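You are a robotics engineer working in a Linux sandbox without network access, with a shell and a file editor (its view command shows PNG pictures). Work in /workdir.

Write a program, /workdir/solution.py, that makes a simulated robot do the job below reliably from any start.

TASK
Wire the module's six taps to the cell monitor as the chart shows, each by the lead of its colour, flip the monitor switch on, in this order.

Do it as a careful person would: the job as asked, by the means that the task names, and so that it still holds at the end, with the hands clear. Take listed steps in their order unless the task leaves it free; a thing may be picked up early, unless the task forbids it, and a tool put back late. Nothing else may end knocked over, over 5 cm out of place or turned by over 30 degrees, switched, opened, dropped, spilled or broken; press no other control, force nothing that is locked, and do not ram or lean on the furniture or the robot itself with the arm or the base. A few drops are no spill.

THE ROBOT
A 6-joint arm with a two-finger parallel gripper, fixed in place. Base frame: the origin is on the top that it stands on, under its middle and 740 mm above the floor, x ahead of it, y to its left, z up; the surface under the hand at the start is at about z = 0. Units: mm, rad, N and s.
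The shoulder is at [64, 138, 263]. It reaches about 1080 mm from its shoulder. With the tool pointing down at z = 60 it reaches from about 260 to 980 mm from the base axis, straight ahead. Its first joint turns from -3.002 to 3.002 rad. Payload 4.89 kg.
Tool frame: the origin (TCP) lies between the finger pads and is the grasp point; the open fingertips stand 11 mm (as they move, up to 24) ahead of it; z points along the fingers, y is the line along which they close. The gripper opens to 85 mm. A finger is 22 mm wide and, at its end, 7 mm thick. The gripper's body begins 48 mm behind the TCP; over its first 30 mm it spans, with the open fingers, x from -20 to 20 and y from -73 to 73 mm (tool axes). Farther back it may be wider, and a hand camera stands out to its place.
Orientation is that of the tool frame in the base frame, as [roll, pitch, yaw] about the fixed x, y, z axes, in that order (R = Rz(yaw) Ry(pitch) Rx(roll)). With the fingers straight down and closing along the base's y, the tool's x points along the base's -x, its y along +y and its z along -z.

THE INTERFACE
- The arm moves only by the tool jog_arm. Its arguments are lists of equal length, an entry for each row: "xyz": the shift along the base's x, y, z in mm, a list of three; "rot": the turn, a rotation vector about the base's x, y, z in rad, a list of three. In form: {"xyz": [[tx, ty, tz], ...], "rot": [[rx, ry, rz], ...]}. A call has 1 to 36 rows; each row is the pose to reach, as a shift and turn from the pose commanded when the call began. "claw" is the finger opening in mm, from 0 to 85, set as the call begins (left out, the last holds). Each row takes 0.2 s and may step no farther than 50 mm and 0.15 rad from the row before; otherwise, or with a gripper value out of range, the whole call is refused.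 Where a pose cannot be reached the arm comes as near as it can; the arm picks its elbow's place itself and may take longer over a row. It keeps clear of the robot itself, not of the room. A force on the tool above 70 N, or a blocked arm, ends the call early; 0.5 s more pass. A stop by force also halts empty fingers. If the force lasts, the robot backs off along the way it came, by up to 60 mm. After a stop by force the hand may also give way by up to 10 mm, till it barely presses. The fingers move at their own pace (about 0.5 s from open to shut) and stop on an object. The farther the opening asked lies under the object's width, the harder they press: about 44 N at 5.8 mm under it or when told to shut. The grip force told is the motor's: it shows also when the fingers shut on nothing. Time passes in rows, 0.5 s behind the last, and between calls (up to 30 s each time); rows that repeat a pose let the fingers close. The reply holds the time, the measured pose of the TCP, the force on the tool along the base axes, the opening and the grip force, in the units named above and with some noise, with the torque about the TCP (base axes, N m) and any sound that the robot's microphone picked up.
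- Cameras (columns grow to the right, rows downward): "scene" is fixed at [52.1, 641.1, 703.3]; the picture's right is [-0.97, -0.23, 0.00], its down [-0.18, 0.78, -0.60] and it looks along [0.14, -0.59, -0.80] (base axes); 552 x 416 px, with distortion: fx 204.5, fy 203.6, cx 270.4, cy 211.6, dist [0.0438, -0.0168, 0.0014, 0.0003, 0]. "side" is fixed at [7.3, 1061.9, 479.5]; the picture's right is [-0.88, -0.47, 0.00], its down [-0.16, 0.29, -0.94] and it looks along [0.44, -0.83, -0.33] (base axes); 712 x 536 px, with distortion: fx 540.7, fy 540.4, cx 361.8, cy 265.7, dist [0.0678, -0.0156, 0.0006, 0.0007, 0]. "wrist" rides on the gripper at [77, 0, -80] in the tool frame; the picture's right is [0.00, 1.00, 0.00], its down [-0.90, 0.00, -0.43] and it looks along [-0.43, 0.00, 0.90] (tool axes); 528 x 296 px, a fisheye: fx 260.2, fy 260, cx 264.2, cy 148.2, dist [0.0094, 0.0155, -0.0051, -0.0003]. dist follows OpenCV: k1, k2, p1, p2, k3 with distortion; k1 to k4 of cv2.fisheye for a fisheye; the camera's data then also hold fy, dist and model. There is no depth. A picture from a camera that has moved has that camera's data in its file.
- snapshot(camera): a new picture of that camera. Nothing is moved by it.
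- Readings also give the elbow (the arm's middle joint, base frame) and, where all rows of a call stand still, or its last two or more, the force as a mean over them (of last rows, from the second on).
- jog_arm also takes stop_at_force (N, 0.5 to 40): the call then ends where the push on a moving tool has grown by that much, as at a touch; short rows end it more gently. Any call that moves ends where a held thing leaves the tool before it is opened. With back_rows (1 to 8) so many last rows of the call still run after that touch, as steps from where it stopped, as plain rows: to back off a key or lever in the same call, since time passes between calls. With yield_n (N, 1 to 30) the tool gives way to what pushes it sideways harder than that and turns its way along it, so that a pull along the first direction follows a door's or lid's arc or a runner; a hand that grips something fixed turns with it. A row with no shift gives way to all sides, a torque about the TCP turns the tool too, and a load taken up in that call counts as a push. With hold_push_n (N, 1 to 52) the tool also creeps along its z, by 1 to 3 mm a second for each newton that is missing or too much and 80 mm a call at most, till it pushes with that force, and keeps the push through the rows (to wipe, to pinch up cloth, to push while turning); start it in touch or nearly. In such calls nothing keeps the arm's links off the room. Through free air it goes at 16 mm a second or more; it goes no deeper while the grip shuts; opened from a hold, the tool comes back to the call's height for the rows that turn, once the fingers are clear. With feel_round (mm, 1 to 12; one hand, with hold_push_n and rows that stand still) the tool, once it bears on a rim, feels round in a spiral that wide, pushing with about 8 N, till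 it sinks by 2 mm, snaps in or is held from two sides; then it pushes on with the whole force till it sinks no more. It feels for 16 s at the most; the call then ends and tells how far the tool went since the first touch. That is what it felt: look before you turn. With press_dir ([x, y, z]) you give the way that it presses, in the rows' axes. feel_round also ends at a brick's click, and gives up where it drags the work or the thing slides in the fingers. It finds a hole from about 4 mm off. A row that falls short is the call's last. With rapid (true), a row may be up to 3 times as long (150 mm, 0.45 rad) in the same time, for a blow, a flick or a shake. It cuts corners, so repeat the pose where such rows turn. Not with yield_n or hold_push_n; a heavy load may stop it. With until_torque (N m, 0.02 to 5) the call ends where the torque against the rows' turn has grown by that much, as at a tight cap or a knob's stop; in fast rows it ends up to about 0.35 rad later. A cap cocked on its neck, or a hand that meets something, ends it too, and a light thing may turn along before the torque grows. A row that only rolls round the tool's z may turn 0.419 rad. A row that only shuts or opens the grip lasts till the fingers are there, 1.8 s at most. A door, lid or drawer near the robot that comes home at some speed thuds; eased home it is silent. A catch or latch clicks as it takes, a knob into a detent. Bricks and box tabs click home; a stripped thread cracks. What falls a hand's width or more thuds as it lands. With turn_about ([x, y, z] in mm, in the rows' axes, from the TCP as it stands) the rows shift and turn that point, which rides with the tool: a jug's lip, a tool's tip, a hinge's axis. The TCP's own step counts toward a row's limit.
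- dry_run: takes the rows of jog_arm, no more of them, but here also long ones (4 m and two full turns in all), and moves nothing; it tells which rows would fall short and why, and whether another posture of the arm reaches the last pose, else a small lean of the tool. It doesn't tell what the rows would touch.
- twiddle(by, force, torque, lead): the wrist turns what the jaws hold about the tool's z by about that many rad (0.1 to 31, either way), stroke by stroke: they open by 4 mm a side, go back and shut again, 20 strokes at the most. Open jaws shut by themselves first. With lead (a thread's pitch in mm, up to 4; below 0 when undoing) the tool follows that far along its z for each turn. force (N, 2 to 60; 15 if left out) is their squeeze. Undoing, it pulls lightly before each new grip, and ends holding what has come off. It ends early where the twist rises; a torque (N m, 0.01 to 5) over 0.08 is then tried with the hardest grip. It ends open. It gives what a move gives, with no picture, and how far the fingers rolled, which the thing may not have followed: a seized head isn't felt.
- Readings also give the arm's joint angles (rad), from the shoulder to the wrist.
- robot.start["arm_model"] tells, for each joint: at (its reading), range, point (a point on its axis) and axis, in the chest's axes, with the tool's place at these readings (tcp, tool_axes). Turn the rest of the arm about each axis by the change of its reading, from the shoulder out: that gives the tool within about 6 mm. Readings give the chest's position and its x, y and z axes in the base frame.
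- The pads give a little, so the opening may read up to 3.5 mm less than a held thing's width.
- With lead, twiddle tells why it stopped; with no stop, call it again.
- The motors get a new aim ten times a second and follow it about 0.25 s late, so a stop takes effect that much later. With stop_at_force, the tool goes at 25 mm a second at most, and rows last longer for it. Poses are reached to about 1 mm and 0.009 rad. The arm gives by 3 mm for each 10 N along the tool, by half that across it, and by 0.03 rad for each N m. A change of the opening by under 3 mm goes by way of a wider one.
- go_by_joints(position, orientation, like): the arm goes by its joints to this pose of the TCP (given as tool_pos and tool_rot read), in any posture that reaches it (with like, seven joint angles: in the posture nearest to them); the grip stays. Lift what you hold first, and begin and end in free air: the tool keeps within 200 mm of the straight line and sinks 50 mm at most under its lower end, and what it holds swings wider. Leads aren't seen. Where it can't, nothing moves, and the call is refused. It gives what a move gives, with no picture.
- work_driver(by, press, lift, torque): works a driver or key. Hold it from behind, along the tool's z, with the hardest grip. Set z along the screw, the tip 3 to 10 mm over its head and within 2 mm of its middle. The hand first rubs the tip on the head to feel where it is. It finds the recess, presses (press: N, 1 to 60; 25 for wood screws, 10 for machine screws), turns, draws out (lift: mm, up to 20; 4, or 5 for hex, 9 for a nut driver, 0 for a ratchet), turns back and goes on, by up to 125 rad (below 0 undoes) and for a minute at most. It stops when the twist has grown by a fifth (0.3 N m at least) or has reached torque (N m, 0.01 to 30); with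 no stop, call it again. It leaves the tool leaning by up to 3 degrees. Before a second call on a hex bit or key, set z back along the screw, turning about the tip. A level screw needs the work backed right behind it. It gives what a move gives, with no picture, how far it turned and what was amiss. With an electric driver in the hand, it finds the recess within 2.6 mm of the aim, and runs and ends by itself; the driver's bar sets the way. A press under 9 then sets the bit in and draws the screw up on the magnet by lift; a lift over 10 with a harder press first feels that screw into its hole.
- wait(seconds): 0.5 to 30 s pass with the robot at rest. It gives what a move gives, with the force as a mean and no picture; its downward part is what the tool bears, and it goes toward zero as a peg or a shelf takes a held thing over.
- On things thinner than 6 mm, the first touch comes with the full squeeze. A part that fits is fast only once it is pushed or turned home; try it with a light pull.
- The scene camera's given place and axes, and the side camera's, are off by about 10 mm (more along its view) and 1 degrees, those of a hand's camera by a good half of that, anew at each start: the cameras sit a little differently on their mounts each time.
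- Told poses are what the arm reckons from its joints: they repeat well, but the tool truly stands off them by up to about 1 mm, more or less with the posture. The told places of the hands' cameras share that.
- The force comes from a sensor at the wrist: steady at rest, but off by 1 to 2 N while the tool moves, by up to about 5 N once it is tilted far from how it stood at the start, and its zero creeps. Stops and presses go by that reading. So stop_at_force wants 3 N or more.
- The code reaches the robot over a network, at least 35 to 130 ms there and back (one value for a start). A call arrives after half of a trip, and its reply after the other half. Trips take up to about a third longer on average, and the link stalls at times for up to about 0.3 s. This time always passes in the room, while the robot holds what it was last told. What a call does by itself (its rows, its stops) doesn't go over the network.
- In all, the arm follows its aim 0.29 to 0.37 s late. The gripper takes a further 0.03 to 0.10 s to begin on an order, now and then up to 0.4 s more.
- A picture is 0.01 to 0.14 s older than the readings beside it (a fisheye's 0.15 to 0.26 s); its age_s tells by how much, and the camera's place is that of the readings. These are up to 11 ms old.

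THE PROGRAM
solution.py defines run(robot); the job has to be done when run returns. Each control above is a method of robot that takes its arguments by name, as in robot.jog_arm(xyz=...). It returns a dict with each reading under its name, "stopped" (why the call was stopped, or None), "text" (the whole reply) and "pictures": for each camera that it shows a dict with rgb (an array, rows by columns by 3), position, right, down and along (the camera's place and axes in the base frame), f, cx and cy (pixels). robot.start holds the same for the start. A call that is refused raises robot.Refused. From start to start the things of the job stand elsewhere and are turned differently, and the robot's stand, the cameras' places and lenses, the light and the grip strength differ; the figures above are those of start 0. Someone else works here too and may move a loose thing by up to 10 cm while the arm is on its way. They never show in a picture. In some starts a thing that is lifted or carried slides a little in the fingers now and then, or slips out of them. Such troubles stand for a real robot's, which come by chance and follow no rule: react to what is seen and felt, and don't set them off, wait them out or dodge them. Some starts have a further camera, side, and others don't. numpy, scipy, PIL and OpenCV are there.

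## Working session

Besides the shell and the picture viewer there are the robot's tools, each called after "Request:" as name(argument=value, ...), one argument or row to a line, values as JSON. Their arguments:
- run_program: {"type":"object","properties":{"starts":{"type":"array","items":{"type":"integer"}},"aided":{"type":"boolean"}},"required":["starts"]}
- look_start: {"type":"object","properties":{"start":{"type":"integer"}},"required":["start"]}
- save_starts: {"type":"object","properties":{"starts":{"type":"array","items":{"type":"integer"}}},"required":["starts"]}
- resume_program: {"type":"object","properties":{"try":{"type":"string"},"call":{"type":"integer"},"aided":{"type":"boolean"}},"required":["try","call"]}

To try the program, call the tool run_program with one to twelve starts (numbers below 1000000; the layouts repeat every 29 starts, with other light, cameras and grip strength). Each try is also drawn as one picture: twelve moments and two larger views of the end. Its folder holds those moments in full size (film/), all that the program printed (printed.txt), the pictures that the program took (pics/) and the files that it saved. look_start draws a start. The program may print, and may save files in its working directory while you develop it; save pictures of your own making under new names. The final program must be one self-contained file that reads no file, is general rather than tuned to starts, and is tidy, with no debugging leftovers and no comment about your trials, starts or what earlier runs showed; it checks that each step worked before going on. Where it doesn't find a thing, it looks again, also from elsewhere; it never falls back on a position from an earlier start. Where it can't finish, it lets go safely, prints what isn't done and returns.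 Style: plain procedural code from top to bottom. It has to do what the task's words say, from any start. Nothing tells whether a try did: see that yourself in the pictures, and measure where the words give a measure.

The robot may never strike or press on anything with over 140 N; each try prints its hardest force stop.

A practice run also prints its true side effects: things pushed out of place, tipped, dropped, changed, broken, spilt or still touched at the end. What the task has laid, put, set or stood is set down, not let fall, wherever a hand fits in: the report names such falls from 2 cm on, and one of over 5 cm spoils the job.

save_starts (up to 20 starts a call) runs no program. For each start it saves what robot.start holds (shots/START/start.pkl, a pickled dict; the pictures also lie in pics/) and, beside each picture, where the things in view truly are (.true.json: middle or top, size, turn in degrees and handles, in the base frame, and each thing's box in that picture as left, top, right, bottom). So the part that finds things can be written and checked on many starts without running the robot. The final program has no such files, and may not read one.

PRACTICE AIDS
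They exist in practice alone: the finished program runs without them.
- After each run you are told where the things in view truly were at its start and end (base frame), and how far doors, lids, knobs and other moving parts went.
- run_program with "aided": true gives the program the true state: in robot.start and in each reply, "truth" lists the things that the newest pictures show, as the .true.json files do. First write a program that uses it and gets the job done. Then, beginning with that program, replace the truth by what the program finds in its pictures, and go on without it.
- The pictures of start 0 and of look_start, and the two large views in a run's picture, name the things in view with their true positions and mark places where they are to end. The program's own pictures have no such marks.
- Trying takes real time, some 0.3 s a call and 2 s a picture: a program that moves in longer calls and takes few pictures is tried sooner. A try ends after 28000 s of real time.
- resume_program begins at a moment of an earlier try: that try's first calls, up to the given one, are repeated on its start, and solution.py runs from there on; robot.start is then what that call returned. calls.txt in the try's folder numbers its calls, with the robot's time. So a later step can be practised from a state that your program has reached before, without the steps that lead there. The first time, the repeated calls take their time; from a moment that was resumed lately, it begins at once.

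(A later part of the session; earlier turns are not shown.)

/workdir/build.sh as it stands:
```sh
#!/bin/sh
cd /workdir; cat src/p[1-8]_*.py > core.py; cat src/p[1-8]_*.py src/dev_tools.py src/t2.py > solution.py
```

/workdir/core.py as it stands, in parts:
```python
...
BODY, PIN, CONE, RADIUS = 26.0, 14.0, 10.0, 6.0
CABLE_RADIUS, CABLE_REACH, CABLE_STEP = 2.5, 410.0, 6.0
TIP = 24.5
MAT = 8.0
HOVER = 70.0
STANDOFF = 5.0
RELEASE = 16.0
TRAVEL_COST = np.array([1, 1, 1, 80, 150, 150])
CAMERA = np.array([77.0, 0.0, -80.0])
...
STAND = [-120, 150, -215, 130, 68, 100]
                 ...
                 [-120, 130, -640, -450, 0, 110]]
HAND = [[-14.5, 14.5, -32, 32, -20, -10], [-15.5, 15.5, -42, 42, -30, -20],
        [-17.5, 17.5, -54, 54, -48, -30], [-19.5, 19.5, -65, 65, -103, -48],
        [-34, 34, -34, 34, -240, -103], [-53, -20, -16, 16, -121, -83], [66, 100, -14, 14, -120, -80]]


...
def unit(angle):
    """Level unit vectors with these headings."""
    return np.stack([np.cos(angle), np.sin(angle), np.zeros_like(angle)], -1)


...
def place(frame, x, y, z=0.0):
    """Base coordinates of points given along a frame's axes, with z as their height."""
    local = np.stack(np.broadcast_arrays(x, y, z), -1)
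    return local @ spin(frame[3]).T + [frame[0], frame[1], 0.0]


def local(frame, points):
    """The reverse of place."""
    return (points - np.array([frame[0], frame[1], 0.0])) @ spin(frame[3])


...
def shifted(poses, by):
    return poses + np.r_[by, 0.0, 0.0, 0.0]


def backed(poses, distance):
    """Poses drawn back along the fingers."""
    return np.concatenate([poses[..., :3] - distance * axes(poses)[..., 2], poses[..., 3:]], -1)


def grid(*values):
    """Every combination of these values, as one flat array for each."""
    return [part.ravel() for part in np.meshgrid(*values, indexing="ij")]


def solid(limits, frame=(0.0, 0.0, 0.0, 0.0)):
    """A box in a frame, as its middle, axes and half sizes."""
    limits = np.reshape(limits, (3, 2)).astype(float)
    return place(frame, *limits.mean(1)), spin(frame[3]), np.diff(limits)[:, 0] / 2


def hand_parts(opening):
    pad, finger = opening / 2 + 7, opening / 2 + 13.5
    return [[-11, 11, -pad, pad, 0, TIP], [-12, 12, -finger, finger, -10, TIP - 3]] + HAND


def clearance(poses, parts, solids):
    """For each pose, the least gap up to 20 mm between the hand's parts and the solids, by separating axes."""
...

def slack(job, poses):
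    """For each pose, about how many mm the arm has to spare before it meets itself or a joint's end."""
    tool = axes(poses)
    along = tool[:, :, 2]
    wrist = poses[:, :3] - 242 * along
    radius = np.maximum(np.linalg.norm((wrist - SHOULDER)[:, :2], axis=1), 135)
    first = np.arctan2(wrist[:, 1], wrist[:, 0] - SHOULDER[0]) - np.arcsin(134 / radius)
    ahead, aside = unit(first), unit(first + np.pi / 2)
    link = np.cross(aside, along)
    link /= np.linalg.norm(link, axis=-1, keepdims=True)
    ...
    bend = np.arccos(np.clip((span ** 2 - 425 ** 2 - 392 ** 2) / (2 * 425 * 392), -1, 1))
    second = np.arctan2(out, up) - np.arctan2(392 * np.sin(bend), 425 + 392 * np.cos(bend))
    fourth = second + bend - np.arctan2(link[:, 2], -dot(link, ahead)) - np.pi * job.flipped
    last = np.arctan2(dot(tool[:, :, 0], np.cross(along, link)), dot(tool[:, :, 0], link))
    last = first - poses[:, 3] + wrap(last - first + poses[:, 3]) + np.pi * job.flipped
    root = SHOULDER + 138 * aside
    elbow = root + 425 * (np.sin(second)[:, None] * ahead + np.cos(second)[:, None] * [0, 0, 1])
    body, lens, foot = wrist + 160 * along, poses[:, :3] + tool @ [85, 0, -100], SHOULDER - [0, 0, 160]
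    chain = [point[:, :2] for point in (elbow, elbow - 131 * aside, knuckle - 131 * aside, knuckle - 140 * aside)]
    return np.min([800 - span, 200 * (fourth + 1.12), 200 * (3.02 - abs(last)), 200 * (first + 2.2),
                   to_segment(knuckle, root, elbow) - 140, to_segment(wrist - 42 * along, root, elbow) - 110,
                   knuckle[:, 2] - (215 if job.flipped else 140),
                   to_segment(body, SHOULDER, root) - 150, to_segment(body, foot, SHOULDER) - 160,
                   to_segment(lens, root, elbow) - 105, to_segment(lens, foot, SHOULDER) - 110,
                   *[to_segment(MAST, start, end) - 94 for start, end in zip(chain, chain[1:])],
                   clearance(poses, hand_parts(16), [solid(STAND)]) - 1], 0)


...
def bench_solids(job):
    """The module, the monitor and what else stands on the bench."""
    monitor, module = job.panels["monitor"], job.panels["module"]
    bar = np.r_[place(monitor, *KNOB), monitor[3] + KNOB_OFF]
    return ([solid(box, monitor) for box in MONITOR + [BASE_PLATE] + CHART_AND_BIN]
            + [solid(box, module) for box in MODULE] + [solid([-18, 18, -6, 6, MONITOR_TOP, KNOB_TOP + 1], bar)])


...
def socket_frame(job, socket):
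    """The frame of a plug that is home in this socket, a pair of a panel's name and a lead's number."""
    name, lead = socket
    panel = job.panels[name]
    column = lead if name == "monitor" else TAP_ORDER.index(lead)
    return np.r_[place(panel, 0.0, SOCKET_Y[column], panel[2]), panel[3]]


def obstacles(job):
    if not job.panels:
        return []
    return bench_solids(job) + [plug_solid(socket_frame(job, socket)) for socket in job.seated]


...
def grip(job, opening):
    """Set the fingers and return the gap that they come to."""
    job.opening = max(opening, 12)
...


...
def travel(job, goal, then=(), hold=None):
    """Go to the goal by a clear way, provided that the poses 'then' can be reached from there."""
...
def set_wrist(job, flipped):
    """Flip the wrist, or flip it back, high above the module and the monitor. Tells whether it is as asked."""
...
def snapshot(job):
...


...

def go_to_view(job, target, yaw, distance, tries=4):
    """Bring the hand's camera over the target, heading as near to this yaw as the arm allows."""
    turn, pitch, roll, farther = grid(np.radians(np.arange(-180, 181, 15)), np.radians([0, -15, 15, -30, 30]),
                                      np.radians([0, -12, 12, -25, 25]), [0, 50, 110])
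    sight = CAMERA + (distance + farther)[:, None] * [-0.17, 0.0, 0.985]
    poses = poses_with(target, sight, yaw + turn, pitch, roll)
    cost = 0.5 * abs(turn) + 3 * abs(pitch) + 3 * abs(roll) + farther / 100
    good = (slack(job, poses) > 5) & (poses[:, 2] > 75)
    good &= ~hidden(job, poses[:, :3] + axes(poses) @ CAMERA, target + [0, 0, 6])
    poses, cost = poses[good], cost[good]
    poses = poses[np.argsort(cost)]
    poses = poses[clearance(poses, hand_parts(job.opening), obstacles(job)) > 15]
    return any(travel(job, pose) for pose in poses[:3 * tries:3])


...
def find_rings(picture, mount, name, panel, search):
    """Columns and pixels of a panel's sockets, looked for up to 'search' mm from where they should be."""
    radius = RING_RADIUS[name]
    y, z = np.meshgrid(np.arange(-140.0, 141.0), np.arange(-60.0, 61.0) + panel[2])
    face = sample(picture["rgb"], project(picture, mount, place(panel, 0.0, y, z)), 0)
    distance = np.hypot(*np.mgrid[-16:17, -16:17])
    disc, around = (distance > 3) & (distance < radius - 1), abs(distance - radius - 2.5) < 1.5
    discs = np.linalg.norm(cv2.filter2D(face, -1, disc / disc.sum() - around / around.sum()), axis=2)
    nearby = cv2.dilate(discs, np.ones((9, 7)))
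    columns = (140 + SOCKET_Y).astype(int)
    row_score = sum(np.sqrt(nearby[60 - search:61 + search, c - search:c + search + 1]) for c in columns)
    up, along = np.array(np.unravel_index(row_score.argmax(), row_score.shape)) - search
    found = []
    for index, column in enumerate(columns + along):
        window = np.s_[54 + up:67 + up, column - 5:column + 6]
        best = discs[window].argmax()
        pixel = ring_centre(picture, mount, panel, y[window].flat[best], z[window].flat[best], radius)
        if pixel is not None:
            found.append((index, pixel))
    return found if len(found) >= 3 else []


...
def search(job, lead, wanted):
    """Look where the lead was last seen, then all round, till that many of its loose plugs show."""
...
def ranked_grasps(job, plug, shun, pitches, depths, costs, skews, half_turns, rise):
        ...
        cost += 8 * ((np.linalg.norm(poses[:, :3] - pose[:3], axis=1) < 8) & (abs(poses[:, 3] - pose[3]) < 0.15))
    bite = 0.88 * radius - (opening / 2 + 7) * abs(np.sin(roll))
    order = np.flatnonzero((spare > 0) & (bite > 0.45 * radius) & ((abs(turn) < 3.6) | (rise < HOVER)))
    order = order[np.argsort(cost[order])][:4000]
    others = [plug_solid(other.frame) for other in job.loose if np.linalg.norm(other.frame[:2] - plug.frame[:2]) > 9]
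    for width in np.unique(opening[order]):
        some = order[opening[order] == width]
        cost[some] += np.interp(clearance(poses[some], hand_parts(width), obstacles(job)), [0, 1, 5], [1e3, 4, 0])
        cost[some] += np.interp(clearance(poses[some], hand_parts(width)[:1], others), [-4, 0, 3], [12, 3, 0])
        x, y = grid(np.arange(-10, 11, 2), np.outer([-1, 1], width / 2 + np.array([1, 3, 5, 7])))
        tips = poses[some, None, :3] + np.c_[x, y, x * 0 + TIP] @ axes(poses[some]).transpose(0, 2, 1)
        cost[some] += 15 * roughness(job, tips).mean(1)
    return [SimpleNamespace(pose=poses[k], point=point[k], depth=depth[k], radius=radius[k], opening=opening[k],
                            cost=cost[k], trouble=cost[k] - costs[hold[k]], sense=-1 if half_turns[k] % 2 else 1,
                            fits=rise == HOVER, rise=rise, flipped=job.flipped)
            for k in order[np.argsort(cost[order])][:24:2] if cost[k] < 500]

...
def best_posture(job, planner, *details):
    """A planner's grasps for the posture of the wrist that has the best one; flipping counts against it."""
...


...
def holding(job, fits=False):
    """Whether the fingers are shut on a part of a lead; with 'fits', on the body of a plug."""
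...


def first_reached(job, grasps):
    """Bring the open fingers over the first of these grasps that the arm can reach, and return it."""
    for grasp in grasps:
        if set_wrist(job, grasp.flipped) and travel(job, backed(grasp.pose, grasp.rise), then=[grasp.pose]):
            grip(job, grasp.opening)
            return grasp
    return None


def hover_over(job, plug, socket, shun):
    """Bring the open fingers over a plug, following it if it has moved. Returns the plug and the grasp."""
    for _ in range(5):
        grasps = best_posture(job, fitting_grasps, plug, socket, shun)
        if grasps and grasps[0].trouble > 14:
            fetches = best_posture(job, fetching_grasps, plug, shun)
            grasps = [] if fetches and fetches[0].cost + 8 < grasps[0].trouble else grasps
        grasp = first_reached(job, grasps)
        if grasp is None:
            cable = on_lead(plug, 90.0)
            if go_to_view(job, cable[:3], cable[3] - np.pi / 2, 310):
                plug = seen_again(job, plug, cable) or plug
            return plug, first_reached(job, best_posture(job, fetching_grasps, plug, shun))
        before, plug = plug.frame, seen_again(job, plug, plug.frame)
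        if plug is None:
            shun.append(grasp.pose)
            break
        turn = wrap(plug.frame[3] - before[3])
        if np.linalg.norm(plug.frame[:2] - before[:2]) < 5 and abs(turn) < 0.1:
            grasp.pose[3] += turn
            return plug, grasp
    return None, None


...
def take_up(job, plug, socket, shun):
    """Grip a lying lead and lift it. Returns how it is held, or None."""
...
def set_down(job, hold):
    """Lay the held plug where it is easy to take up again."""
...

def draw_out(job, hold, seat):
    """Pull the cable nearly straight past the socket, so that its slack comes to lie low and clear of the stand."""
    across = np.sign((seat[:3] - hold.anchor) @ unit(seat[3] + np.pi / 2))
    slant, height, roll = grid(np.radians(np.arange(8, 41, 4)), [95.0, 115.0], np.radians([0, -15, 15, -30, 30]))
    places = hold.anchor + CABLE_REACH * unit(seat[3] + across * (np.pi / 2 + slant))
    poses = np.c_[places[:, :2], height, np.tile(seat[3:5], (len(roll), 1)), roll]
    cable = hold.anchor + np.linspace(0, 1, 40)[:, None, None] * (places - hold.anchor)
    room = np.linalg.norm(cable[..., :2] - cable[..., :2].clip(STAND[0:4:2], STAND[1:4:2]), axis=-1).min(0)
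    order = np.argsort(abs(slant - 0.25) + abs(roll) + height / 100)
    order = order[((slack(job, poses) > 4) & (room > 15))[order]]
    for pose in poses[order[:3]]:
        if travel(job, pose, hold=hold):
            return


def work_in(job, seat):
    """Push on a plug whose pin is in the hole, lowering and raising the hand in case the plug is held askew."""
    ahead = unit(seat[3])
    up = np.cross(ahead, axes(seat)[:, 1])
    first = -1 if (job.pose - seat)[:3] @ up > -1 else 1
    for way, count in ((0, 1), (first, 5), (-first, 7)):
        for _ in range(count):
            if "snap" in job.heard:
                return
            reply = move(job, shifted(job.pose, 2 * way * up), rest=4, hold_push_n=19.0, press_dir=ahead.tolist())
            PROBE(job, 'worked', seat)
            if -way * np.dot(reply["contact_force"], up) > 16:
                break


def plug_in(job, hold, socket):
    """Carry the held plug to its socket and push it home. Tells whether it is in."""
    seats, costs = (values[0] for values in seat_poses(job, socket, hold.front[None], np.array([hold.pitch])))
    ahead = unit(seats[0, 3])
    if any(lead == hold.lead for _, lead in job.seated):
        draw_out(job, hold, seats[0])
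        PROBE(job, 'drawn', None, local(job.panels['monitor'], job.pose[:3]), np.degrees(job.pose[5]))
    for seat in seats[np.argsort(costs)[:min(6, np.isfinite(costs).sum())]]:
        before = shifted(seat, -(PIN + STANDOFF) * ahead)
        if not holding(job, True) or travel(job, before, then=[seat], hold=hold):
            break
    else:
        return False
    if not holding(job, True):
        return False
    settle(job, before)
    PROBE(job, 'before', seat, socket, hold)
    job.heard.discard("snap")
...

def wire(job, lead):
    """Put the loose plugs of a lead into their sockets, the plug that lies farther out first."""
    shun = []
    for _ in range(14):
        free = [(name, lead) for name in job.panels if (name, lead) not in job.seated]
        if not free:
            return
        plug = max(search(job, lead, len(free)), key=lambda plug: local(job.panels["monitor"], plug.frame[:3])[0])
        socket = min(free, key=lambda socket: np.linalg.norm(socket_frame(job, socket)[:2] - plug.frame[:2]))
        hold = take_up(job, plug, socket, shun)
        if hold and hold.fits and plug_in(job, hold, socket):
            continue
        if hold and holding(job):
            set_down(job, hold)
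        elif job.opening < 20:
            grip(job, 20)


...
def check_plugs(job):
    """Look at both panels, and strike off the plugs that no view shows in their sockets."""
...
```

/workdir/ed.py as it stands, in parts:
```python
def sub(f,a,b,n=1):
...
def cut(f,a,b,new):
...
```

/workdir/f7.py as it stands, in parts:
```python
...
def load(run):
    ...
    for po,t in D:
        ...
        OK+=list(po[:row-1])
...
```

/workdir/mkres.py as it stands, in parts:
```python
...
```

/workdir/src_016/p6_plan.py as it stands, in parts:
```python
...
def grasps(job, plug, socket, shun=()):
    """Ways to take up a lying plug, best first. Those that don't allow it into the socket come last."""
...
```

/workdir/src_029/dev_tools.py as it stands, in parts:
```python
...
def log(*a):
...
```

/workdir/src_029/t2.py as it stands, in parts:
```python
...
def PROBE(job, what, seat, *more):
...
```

View /workdir/runs/029_start37/film.png

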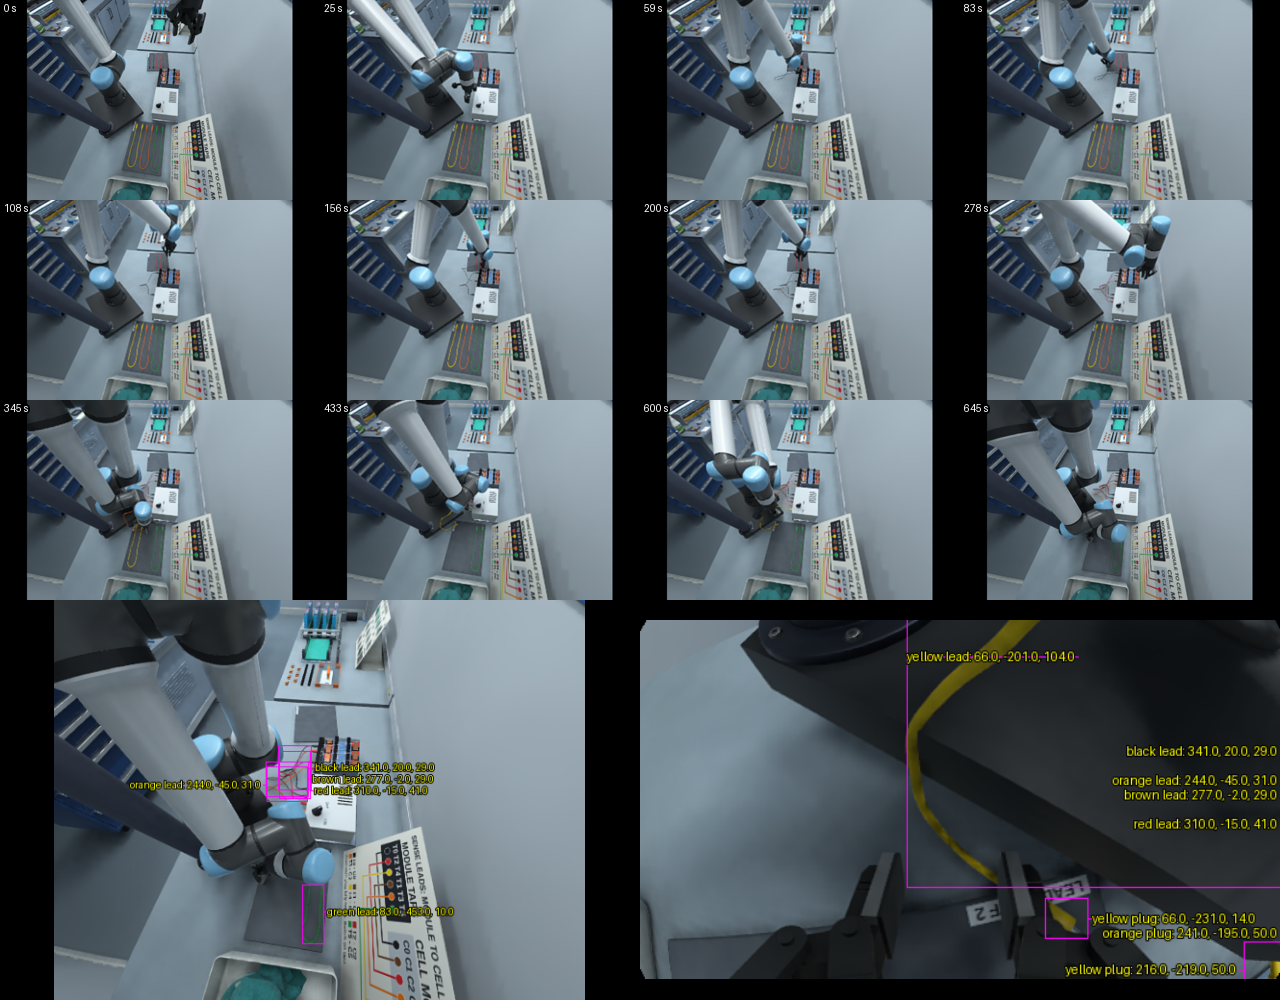

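View /workdir/runs/029_start33/film.png

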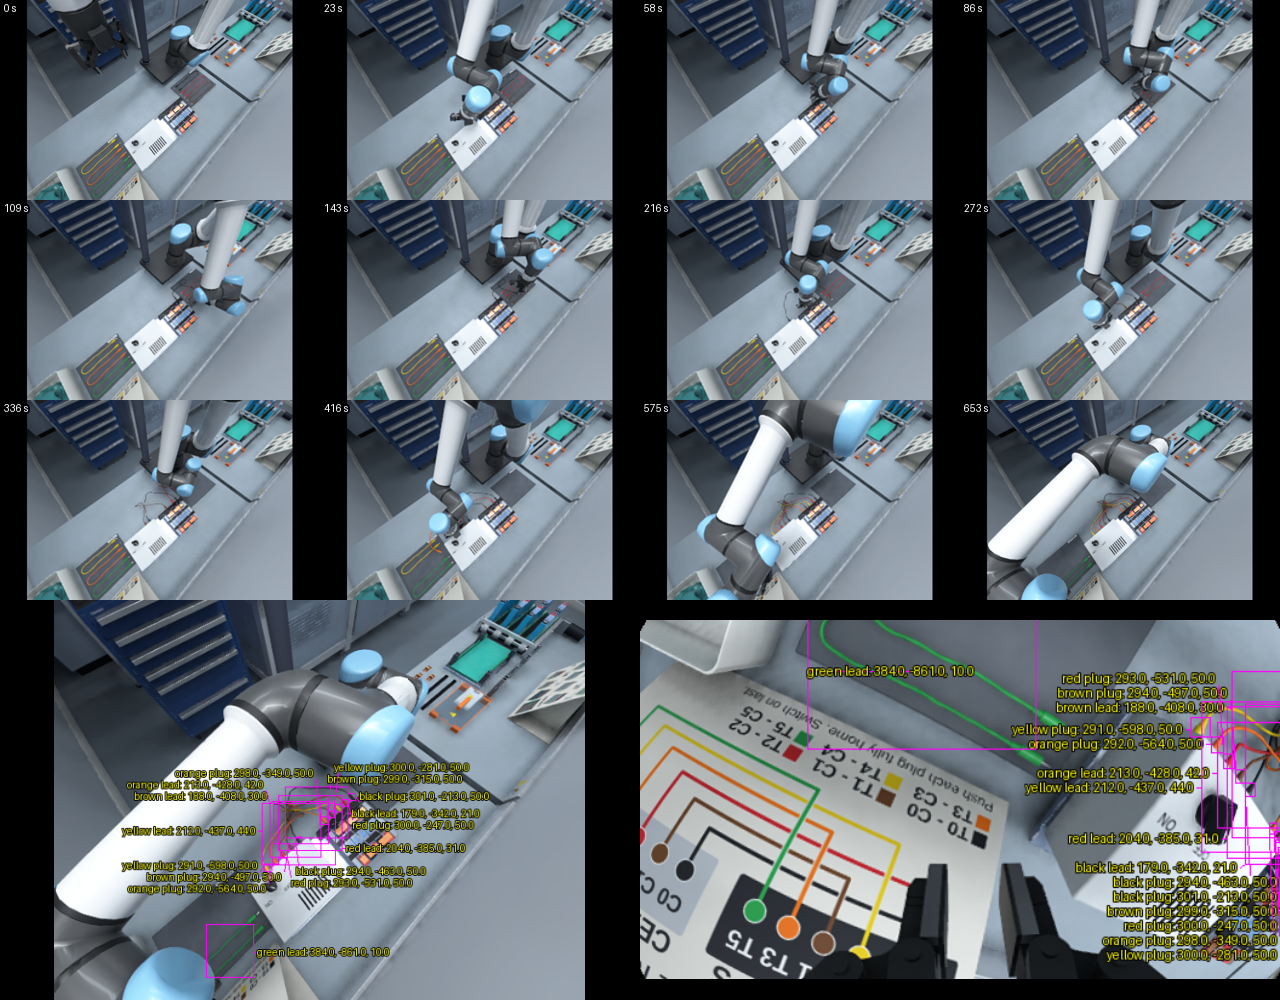

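```bash
cd /workdir; cat f12.py; cat e6.py; ls shots | tr '\n' ' '
```

```text
from e6 import *
import time
from multiprocessing import Pool
M=pickle.load(open('mons.pkl','rb'))
X={0:(220,260),2:(292,332),1:(364,404),4:(220,260),3:(292,332),5:(364,404)}
def mk(k):
    mon=np.array(M[k],float); mon[2]=50
    if k==16: mon=np.array([260.1,-185.9,50,np.radians(-46)])
    return SimpleNamespace(panels={'monitor':mon,'module':np.r_[place(mon,0.,250.,50.),mon[3]]},seated=[],loose=[],grounds=[],opening=20,mount=np.zeros(6),k=k,flipped=False)
import json,glob
def plugs(job):
    mon=job.panels['monitor']; P={}; T={}
    for f in glob.glob(f'shots/{job.k}/pics/*.true.json'):
        d=json.load(open(f)); d=d if isinstance(d,list) else d.get('things',d)
        for t in d:
            if t['name'].endswith('plug'): T[t['name'][:-5],round(t['centre'][0]),round(t['centre'][1])]=t
    for l in range(6):
      L=sorted([t for k,t in T.items() if k[0]==COLOURS[l if l<5 else 3]],key=lambda t:local(mon,np.array(t['centre']))[0])
      for i,t in enumerate(L):
        h=np.radians(t['yaw']+90); h=h if np.cos(h-mon[3]-(-1 if l<3 else 1)*np.pi/2)>0 else h+np.pi
        f=np.r_[np.array(t['centre'])+11*unit(h)+(72*unit(h-np.pi/2) if l==5 else 0),h]
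        P[l,i]=SimpleNamespace(lead=l,frame=f,path=f-np.arange(45)[:,None]*6*np.r_[unit(f[3]),0])
    return P
def one(k):
    job=mk(k); P=plugs(job); line=f'L{k}'; tm=0
    for l in range(6):
        for i,name in zip((1,0),('module','monitor') if l<3 else ('monitor','module')):
            job.loose=list(P.values()); p=P.pop((l,i)); t=time.time(); job.flipped=False
            G=best_posture(job,fitting_grasps,p,(name,l),[]); tm=max(tm,time.time()-t); nm=('T' if name=='module' else 'C')+str(l)
            if G:
                g=G[0]; job.flipped=g.flipped; pose,c=seat_poses(job,(name,l),(g.point+g.depth*along_plug(g.pose[4]))[None],g.pose[4:5]); seat=pose[0,c[0].argmin()]
                hold=hold_of(job,p,g); job.pose=backed(shifted(g.pose,[0,0,8]),20); job.opening=12; job.loose=list(P.values())
                w=next((w for w in range(3) if route(job,shifted(seat,-(PIN+STANDOFF)*unit(seat[3])),hold,w)),'NOROUTE') if l>2 and name=='monitor' else 0
                if g.cost>9 or g.flipped or w: line+=f" {nm}:{g.cost:.0f}{'F'*g.flipped}[d{g.depth} y{np.degrees(g.pose[3]-p.frame[3]):.0f} p{np.degrees(g.pose[4]):.0f} r{np.degrees(g.pose[5]):.0f}|{np.degrees(seat[5]):.0f} w{w}]"
            else: line+=f' {nm}:NONE'
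            job.seated.append((name,l))
    return line+f' {tm:.1f}s'
if __name__=='__main__':
    print('\n'.join(Pool(2).map(one,[4,6,8,10,14,16,17,25])))
from e1 import *
import inspect
src=inspect.getsource(slack).replace('def slack','def terms').replace('return np.min([','return np.array([').replace('- 1], 0)','- 1])')
exec(src)
0 1 10 11 12 13 14 15 16 17 18 19 2 20 21 22 23 24 25 26 27 28 3 4 5 6 7 8 9 
```

```bash
cd /workdir; python - <<'E'
import json,glob,pickle,numpy as np
d=json.load(open(glob.glob('shots/6/pics/*scene*.true.json')[0])); d=d if isinstance(d,list) else d.get('things',d)
print([ (t['name']) for t in d]); print([t for t in d if t['name']=='black lead'][0])
M=pickle.load(open('mons.pkl','rb'))
print(' '.join(f"{k}:({M[k][0]:.0f},{M[k][1]:.0f},{np.degrees(M[k][3]):.0f})" for k in sorted(M)))
E
sed -n 60,70p runs/029_start37/log.txt | cut -c1-150; grep LEAD runs/029_start35/log.txt; cat ed.py; grep -n -B1 -A8 "FETCH" runs/029_start33/log.txt | cut -c1-170
```

```text
['black lead', 'black plug', 'black plug', 'brown lead', 'brown plug', 'brown plug', 'red lead', 'red plug', 'red plug', 'orange lead', 'orange plug', 'orange plug', 'yellow lead', 'yellow plug', 'yellow plug', 'green lead']
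{'name': 'black lead', 'centre': [602.0, 262.0, 10.0], 'corners': [[664.0, 344.0, 10.0], [507.0, 196.0, 14.0], [535.0, 168.0, 14.0], [683.0, 319.0, 10.0]], 'top_z': 14.0, 'box': [201, 72, 217, 109]}
0:(352,-18,1) 1:(267,-202,-44) 2:(347,46,1) 3:(413,74,45) 4:(301,-551,-2) 5:(277,-192,-45) 6:(263,-184,-45) 7:(346,146,1) 8:(260,-188,-46) 9:(277,-204,-45) 10:(259,-185,-42) 11:(345,150,1) 12:(269,-190,-45) 13:(346,146,1) 14:(259,-192,-43) 15:(276,-206,-46) 16:(257,-186,-46) 17:(313,-551,-2) 18:(235,-240,-45) 19:(274,-201,-45) 20:(277,-200,-46) 21:(278,-207,-44) 22:(277,-198,-45) 23:(240,-235,-45) 24:(340,56,0) 25:(257,-190,-45) 26:(277,-204,-45) 27:(340,148,0) 28:(277,-200,-46)
[207 333s] search orange [([-25.5, -156.7, 45.4], 0.91)] truth (-34,-166,15|-162,86) (-12,-18,50|-1,90)
[211 338s]  hover ([-25.6, -156.7, 46.1], 0.91, 'd', 19, 'ypr', [-25.0, -4.0, 4.0], 'cost', 14.4, '', '')
[213 343s]    ground 7.4
[218 351s]  take_up True gap 11.2
[220 360s]    drawn [-148.89  377.15   95.  ] 0.0
[225 367s]    before [-18.4   0.1   0.4] F [-0. -0. -0.] gap 11.2 (-28,199,52|152,84) (-11,-18,50|-2,90)
[226 370s]    pushed [-6.2 -0.2  0.2] F [ 2. -0. -1.] gap 11.2 
[227 387s]    felt [-4.7  0.9 -1.2] F [-3. -1. -1.] gap 11.2 
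[229 389s]    worked [ 0.2 -0.2 -1.6] F [-15.  -2.   4.] gap 11.2 
[231 393s]  plug_in ('module', 3) True roll 0
[234 397s] search yellow [([-101.0, -160.8, 90.4], 0.91), ([-71.2, -151.8, 92.7], 0.91)] truth (-101,-173,14|89,90) (-72,-164,14|92,90)
[389 663s] LEAD black lead [[-200.0, 234.0, 2.0], [-202.0, 193.0, 2.0]] 50.0
[389 663s] LEAD brown lead [[-207.0, 154.0, 5.0], [-206.0, 142.0, 20.0]] 50.0
[389 663s] LEAD red lead [[-53.0, 297.0, 48.0], [-59.0, 25.0, 46.0]] 50.0
[389 663s] LEAD orange lead [[-198.0, 103.0, 4.0], [-198.0, 92.0, 2.0]] 50.0
[389 663s] LEAD yellow lead [[-67.0, 266.0, 31.0], [-71.0, -42.0, 58.0]] 86.0
[389 663s] LEAD green lead [[-197.0, 35.0, 3.0], [-195.0, 27.0, 2.0]] 54.0
def sub(f,a,b,n=1):
    f='/workdir/src/'+f; s=open(f).read(); assert s.count(a)>=1,(f,a); open(f,'w').write(s.replace(a,b,n))
def cut(f,a,b,new):
    f='/workdir/src/'+f; s=open(f).read(); i=s.index(a); j=s.index(b,i) if b else len(s); open(f,'w').write(s[:i]+new+s[j:])
H,M,S,F,P,L,N,Z,T='p1_head.py p2_move.py p3_see.py p4_fixture.py p5_plugs.py p6_plan.py p7_handle.py p8_finish.py t2.py'.split()
10-[50 70s] DRY (row 6: the arm would meet the robot's body; short by 5.0 mm and 0.07 rad; another posture
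11:[57 90s]  hover ([-98.7, 413.3, -61.3], 0.82, 'd', 10, 'ypr', [0.0, -45.0, 0.0], 'cost', 6.1, 'FETCH', '')
12-[59 94s]    ground 7.8
13-[64 102s]  take_up True gap 11.5
14-[71 116s]  set_down [ 59.2 499.6 -16.3]
15-[74 119s] search black [([59.7, 508.5, 31.6], 0.8)] truth (48,503,18|30,87) (-12,334,50|-1,90)
16-[78 126s]  hover ([60.0, 511.5, 32.2], 0.79, 'd', 22, 'ypr', [12.0, 3.0, 0.0], 'cost', 4.5, '', '')
17-[80 131s]    ground 11.2
18-[81 132s]    ground 11.2
19-[82 133s]  take_up False gap 26.4
```

```bash
cd /workdir; python - <<'E'
from ed import *
sub(H,'HOVER = 70.0\n','HOVER = 70.0\nHANG = 650.0\nAWKWARD = 14.0\n')
sub(H,'''    return [[-11, 11, -pad, pad, 0, TIP], [-12, 12, -finger, finger, -10, TIP - 3]] + HAND
''','''    links = [[-x, x, -min(y + opening / 2, 73), min(y + opening / 2, 73), z0, z1] for x, y, z0, z1 in LINKS]
    return [[-11, 11, -pad, pad, 0, TIP], [-12, 12, -finger, finger, -10, TIP - 3]] + links + HAND
''')
sub(H,'''HAND = [[-14.5, 14.5, -32, 32, -20, -10], [-15.5, 15.5, -42, 42, -30, -20],
        [-17.5, 17.5, -54, 54, -48, -30], [-19.5, 19.5, -65, 65, -103, -48],
        [-34, 34, -34, 34, -240, -103], [-53, -20, -16, 16, -121, -83], [66, 100, -14, 14, -120, -80]]
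''','''HAND = [[-19.5, 19.5, -65, 65, -103, -48], [-34, 34, -34, 34, -240, -103], [-53, -20, -16, 16, -121, -83],
        [66, 100, -14, 14, -120, -80]]

# The links of the shut fingers as [half depth, half width, z from, z to].
LINKS = [[14.5, 24, -20, -10], [15.5, 34, -30, -20], [17.5, 46, -48, -30]]
''')
sub(H,'''def slack(job, poses):
    """For each pose, about how many mm the arm has to spare before it meets itself or a joint's end."""''','''def distance(points, solids):
    """How far these points are from the nearest of the solids."""
    gaps = [np.linalg.norm(np.maximum(abs((points - middle) @ frame) - half, 0), axis=-1) for middle, frame, half in solids]
    return np.min(gaps, 0) if gaps else np.full(points.shape[:-1], np.inf)


def slack(job, poses):
    """For each pose, about how many mm the arm has to spare before it meets itself, the bench or a joint's end."""''')
sub(H,'''    chain = [point''','''    forearm = distance(knuckle - np.multiply.outer([0, 70, 140], aside), bench_solids(job)).min(0)
    chain = [point''')
sub(H,'''knuckle[:, 2] - (215 if job.flipped else 140),''','''knuckle[:, 2] - (215 if job.flipped else 140), forearm - 58,''')
sub(H,'''    """The module, the monitor and what else stands on the bench."""
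''','''    """The module, the monitor and what else stands on the bench."""
    if not job.panels:
        return []
''')
sub(H,'''    if not job.panels:
        return []
    return bench_solids(job) +''','''    return bench_solids(job) +''')
sub(F,'''    distance = np.hypot(*np.mgrid[-16:17, -16:17])
    disc, around = (distance > 3) & (distance < radius - 1), abs(distance - radius - 2.5) < 1.5''','''    out = np.hypot(*np.mgrid[-16:17, -16:17])
    disc, around = (out > 3) & (out < radius - 1), abs(out - radius - 2.5) < 1.5''')
sub(H,'''def backed(poses, distance):
    """Poses drawn back along the fingers."""
    return np.concatenate([poses[..., :3] - distance * axes''','''def backed(poses, by):
    """Poses drawn back along the fingers."""
    return np.concatenate([poses[..., :3] - by * axes''')
sub(S,'def go_to_view(job, target, yaw, distance, tries=4):','def go_to_view(job, target, yaw, height, tries=4):')
sub(S,'(distance + farther)','(height + farther)')
sub(L,'''        cost[some] += np.interp(clearance(poses[some], hand_parts(width)[:1], others)''','''        cost[some] += 1e3 * (clearance(shifted(poses[some], [0, 0, -MAT]), hand_parts(width), [solid(STAND)]) < 1)
        cost[some] += np.interp(clearance(poses[some], hand_parts(width)[:1], others)''')
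cut(N,'def draw_out','def work_in','''def stretched(start, socket, slants):
    """Where a cable from the start ends, laid straight past a socket at these slants, and if it misses the stand."""
    across = np.sign((socket[:3] - start) @ unit(socket[3] + np.pi / 2))
    spans = CABLE_REACH * unit(socket[3] + across * (np.pi / 2 + slants))
    cable = np.r_[start[:2], STAND[4]] + np.linspace(0, 1, 40)[:, None, None] * spans
    return cable[-1, :, :2], distance(cable, [solid(STAND)]).min(0) > 15


def take_along(job, hold, socket):
    """Lift the lead till its other plug hangs, and let that down in the open, beyond its own socket."""
    home, other = (socket_frame(job, (name, hold.lead)) for name in sorted(job.panels, key=lambda name: name != socket[0]))
    ahead, slants = unit(home[3]), np.radians([20, 24, 16, 12, 8])
    tail = home[:3] - (BODY + CONE) * ahead
    ends, clear = stretched(tail, other, slants)
    top = np.r_[job.pose[:2] * 1.15, HANG, job.pose[3:5], 0]
    if not clear.any() or not travel(job, top, hold=hold):
        return
    landing = np.r_[ends[clear][0], MAT + RADIUS]
    over = np.r_[landing[:2] + 0.15 * (landing - tail)[:2] + 60 * ahead[:2], HANG, home[3], hold.pitch, 0]
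    if travel(job, over, hold=hold):
        PROBE(job, 'over', None, local(job.panels['monitor'], job.pose[:3]))
        travel(job, shifted(over, [0, 0, -100]), hold=hold)
        travel(job, np.r_[(0.8 * tail + 0.2 * landing)[:2], 170, over[3:]], hold=hold)
        job.loose = [plug for plug in job.loose if plug.lead != hold.lead]
        job.loose.append(SimpleNamespace(lead=hold.lead, frame=np.r_[landing, home[3]]))
        hold.anchor = landing


def draw_out(job, hold, seat):
    """Pull the cable nearly straight past the socket, so that its slack comes to lie low and clear of the stand."""
    slant, height, roll = grid(np.radians(np.arange(8, 41, 4)), [95.0, 115.0], np.radians([0, -15, 15, -30, 30]))
    ends, clear = stretched(hold.anchor, seat, slant)
    poses = np.c_[ends, height, np.tile(seat[3:5], (len(roll), 1)), roll]
    order = np.argsort(abs(slant - 0.25) + abs(roll) + height / 100)
    for pose in poses[order[((slack(job, poses) > 4) & clear)[order]][:3]]:
        if travel(job, pose, hold=hold):
            return


''')
sub(N,'''        PROBE(job, 'drawn', None, local(job.panels['monitor'], job.pose[:3]), np.degrees(job.pose[5]))
''','''        PROBE(job, 'drawn', None, local(job.panels['monitor'], job.pose[:3]), np.degrees(job.pose[5]))
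    elif distance(np.r_[hold.anchor[:2], STAND[4]], [solid(STAND)]) < 95:
        take_along(job, hold, socket)
''')
sub(N,'grasps[0].trouble > 14','grasps[0].trouble > AWKWARD')
sub(N,'''        if set_wrist(job, grasp.flipped) and travel(job, backed(grasp.pose, grasp.rise), then=[grasp.pose]):
            grip(job, grasp.opening)
            return grasp''','''        if grasp.opening != job.opening:
            grip(job, grasp.opening)
        if set_wrist(job, grasp.flipped) and travel(job, backed(grasp.pose, grasp.rise), then=[grasp.pose]):
            return grasp''')
cut(N,'def wire(job, lead)',None,'''def next_plug(job, lead, free, shun):
    """The plug to go on with and its socket: the one that lies farther out, unless the other is much easier."""
    plugs = sorted(search(job, lead, len(free)), key=lambda plug: -local(job.panels["monitor"], plug.frame[:3])[0])
    socket = min(free, key=lambda socket: np.linalg.norm(socket_frame(job, socket)[:2] - plugs[0].frame[:2]))
    if len(plugs) == 1:
        return plugs[0], socket
    options = [best_posture(job, fitting_grasps, plug, socket, shun) for plug in plugs]
    outer, inner = (grasps[0].cost if grasps else 1e3 for grasps in options)
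    return plugs[int(inner + 6 < outer)], socket


def wire(job, lead):
    """Put the loose plugs of a lead into their sockets."""
    shun = []
    for _ in range(14):
        free = [(name, lead) for name in job.panels if (name, lead) not in job.seated]
        if not free:
            return
        plug, socket = next_plug(job, lead, free, shun)
        hold = take_up(job, plug, socket, shun)
        if hold and hold.fits and plug_in(job, hold, socket):
            continue
        if hold and holding(job):
            set_down(job, hold)
        elif job.opening < 20:
            grip(job, 20)


''')
E
./build.sh; timeout 500 python f12.py
cat > x7.py <<'E'
def test(job):
    job.seated=[(n,l) for l in range(4) for n in job.panels]; job.opening=RELEASE; job.flipped=job.reading['joint angles'][5]<0
    wire(job,4); wire(job,5); check_plugs(job); log(len(job.seated))
    mon=job.panels['monitor']; go_to_view(job,place(mon,-60.,100.,50.),mon[3],380); snapshot(job)
E
python mkres.py 029_start37 231 x7.py; sed -n 229,233p runs/029_start37/calls.txt | cut -c1-150
```

```text
L4 T0:12[d26 y-360 p-20 r-4|0 w0] C0:NONE C2:11[d24 y-360 p-2 r-8|0 w0] C5:NONE 0.6s
L6 C2:12[d24 y-360 p-2 r0|-30 w0] C3:4F[d22 y0 p3 r0|0 w0] C4:8F[d22 y0 p3 r8|-14 w0] T4:NONE C5:14F[d19 y0 p3 r-8|-28 w0] 0.7s
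L8 C2:12[d24 y-360 p-2 r0|-30 w0] C3:4F[d22 y0 p3 r0|0 w0] C4:9F[d24 y0 p0 r8|-18 w0] T4:NONE C5:15F[d16 y0 p7 r-8|-28 w0] 0.7s
L10 C1:9[d24 y-360 p-2 r0|-28 w0] C2:19[d26 y-360 p-4 r0|-32 w0] C3:4F[d22 y-0 p3 r0|0 w0] C4:8F[d22 y-0 p3 r8|-16 w0] T4:NONE C5:13[d19 y-0 p3 r-4|16 w1] 0.7s
L14 C2:18[d26 y-360 p-4 r0|-32 w0] C3:4F[d22 y0 p3 r0|0 w0] C4:8F[d22 y0 p3 r8|-16 w0] T4:NONE C5:9[d22 y0 p3 r-4|16 w1] 0.7s
L16 C2:12[d24 y-360 p-2 r0|-30 w0] C3:4F[d22 y-0 p3 r0|0 w0] C4:8F[d22 y-0 p3 r8|-16 w0] T4:NONE C5:20F[d19 y-0 p3 r-8|-28 w0] 0.7s
L17 T0:12[d26 y0 p-20 r-4|0 w0] C0:33F[d22 y25 p-4 r-4|0 w0] C2:10[d24 y0 p-2 r-8|0 w0] C5:NONE 0.5s
L25 C2:14[d24 y-360 p-2 r0|-32 w0] C3:4F[d22 y0 p3 r0|0 w0] C4:8F[d22 y0 p3 r8|-16 w0] T4:NONE C5:18[d19 y0 p3 r-8|18 w2] 0.7s
229 389.4 s jog_arm
230 391.9 s jog_arm
231 393.2 s jog_arm
232 393.8 s dry_run
233 397.4 s jog_arm
```

Request:
resume_program(
  try="runs/029_start37",
  call=231,
  aided=true,
)

```text
start 37: the program ran to its end; ended at 778 s after 202 calls; force stops 0; side effects: sl yellow lead is still touched; picture: runs/030_start37/film.png
truly, at the start (base frame, mm): black lead middle [593.0, 293.0, 10.0]; black plug middle [493.0, 197.0, 14.0], turned 142.0 degrees; black plug middle [525.0, 173.0, 14.0], turned 142.0 degrees; brown lead middle [707.0, 205.0, 10.0]; brown plug middle [606.0, 109.0, 14.0], turned 142.0 degrees; brown plug middle [638.0, 84.0, 14.0], turned 142.0 degrees; red lead middle [650.0, 249.0, 10.0]; red plug middle [550.0, 153.0, 14.0], turned 142.0 degrees; red plug middle [581.0, 128.0, 14.0], turned 142.0 degrees; orange lead middle [33.0, -401.0, 10.0]; orange plug middle [117.0, -291.0, 14.0], turned -46.0 degrees; orange plug middle [145.0, -320.0, 14.0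], turned -46.0 degrees; yellow lead middle [-17.0, -350.0, 10.0]; yellow plug middle [66.0, -240.0, 14.0], turned -46.0 degrees; yellow plug middle [94.0, -268.0, 14.0], turned -46.0 degrees; green lead middle [83.0, -453.0, 10.0]
truly, at the end (base frame, mm): black lead middle [341.0, 20.0, 29.0]; black plug middle [314.0, -124.0, 50.0], turned -136.0 degrees; black plug middle [492.0, 51.0, 50.0], turned -135.0 degrees; brown lead middle [277.0, -2.0, 29.0]; brown plug middle [289.0, -147.0, 50.0], turned 42.0 degrees; brown plug middle [419.0, -21.0, 50.0], turned -135.0 degrees; red lead middle [310.0, -15.0, 41.0]; red plug middle [265.0, -171.0, 50.0], turned -137.0 degrees; red plug middle [468.0, 27.0, 50.0], turned -135.0 degrees; orange lead middle [244.0, -45.0, 30.0]; orange plug middle [395.0, -44.0, 50.0], turned 45.0 degrees; orange plug middle [241.0, -195.0, 50.0], turned -136.0 degrees; yellow lead middle [155.0, -119.0, 89.0]; yellow plug middle [76.0, -241.0, 78.0], turned -136.0 degrees; yellow plug middle [215.0, -218.0, 50.0], turned -136.0 degrees; green lead middle [212.0, -90.0, 77.0]
```

```bash
cd /workdir; cut -c1-190 runs/030_start37/log.txt | head -60
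```

```text
[237 403s] search yellow [([-71.3, -152.7, 92.8], 0.91), ([-100.6, -161.5, 89.7], 0.9)] truth (-101,-173,14|89,90) (-72,-164,14|92,90)
[248 422s]  hover ([-72.0, -151.9, 93.4], 0.89, 'd', 26, 'ypr', [-0.0, 3.0, 8.0], 'cost', 14.2, '', 'FLIP')
[250 427s]    ground 7.6
[255 435s]  take_up True gap 11.5
[256 435s] DRY (row 4: joint 4 at its end (1 is at the shoulder); short by 30.0 mm and 0.0 rad; no clear 
[257 435s] DRY (row 4: joint 4 at its end (1 is at the shoulder); short by 30.0 mm and 0.0 rad; no clear 
[258 435s] DRY (row 4: joint 4 at its end (1 is at the shoulder); short by 30.0 mm and 0.0 rad; no clear 
[258 435s]    no route [ -25.2 -196.5   93.4] [650.     0.84   0.05   0.  ]
[263 444s]    before [-18.3  -0.4   0.6] F [1. 1. 1.] gap 11.5 (-108,-169,14|-139,90) (-31,-52,51|0,89)
[264 447s]    pushed [-0.  -0.4  0.1] F [ 6.  2. -0.] gap 11.5 
[266 450s]  plug_in ('monitor', 4) True roll -16
[276 465s] search yellow [([-98.3, -160.2, 41.8], 0.9)] truth (-108,-169,14|-139,90) (-13,-52,51|-1,89)
[279 471s]  hover None
[279 471s]  take_up False gap 16.5
[283 480s] search yellow [([-98.6, -160.1, 42.3], 0.9)] truth (-108,-169,14|-139,90) (-13,-52,50|-1,89)
[286 486s]  hover None
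[286 486s]  take_up False gap 20.5
[289 494s] search yellow [([-98.1, -160.4, 41.7], 0.9)] truth (-108,-169,14|-139,90) (-13,-52,50|-1,89)
[293 504s]  hover None
[293 504s]  take_up False gap 20.5
[297 514s] search yellow [([-98.9, -159.9, 42.3], 0.9)] truth (-108,-169,14|-139,90) (-13,-52,50|-1,89)
[300 520s]  hover None
[300 520s]  take_up False gap 20.5
[303 527s] search yellow [([-98.8, -159.8, 42.3], 0.9)] truth (-108,-169,14|-139,90) (-13,-52,50|-1,89)
[306 533s]  hover None
[306 533s]  take_up False gap 20.5
[309 539s] search yellow [([-98.2, -159.9, 41.7], 0.9)] truth (-108,-169,14|-140,90) (-13,-52,50|-1,89)
[313 549s]  hover None
[313 549s]  take_up False gap 20.5
[317 559s] search yellow [([-98.1, -159.7, 41.7], 0.9)] truth (-108,-169,14|-140,90) (-13,-52,50|-1,89)
[320 565s]  hover None
[320 565s]  take_up False gap 20.5
[323 571s] search yellow [([-99.1, -159.8, 41.7], 0.89)] truth (-108,-168,14|-140,90) (-13,-52,50|-1,89)
[326 577s]  hover None
[326 577s]  take_up False gap 20.5
[329 584s] search yellow [([-98.7, -159.3, 41.7], 0.89)] truth (-108,-168,14|-140,90) (-13,-52,50|-1,89)
[332 589s]  hover None
[332 589s]  take_up False gap 20.5
[335 596s] search yellow [([-98.2, -159.7, 41.7], 0.89)] truth (-108,-168,14|-140,90) (-13,-52,50|0,89)
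[338 602s]  hover None
[338 602s]  take_up False gap 20.5
[341 608s] search yellow [([-98.5, -159.5, 41.7], 0.89)] truth (-108,-168,14|-140,90) (-13,-52,50|0,89)
[344 614s]  hover None
[344 614s]  take_up False gap 20.5
[347 620s] search yellow [([-98.6, -159.2, 42.3], 0.88)] truth (-108,-168,14|-140,90) (-13,-52,50|0,89)
[350 626s]  hover None
[350 626s]  take_up False gap 20.5
[353 632s] search yellow [([-98.7, -159.6, 41.7], 0.89)] truth (-108,-168,14|-140,90) (-13,-52,50|0,89)
[356 638s]  hover None
[356 638s]  take_up False gap 20.5
[359 645s] search green [([43.3, -161.9, 90.3], 0.87), ([82.7, -162.0, 90.9], 0.87)] truth 
[362 651s]  hover ([82.8, -162.1, 89.7], 0.86, 'd', 19, 'ypr', [0.0, 3.0, -4.0], 'cost', 13.5, '', '')
[364 656s]    ground 7.7
[367 661s]  take_up True gap 11.5
[372 672s]    before [-18.5  -0.9  -0.4] F [-0. -0.  2.] gap 11.5 
[373 675s]    pushed [ 0.5 -0.3 -0.8] F [-2. -1.  0.] gap 11.5 
[375 678s]  plug_in ('monitor', 5) True roll 18
[378 683s] search green [([60.1, -167.4, -10.0], 0.86)] truth 
[385 698s]  hover ([60.1, -167.0, -10.0], 0.84, 'd', 52, 'ypr', [-39.0, -25.0, 0.0], 'cost', 13.0, 'FETCH', '')
[387 702s]    ground 7.8
```

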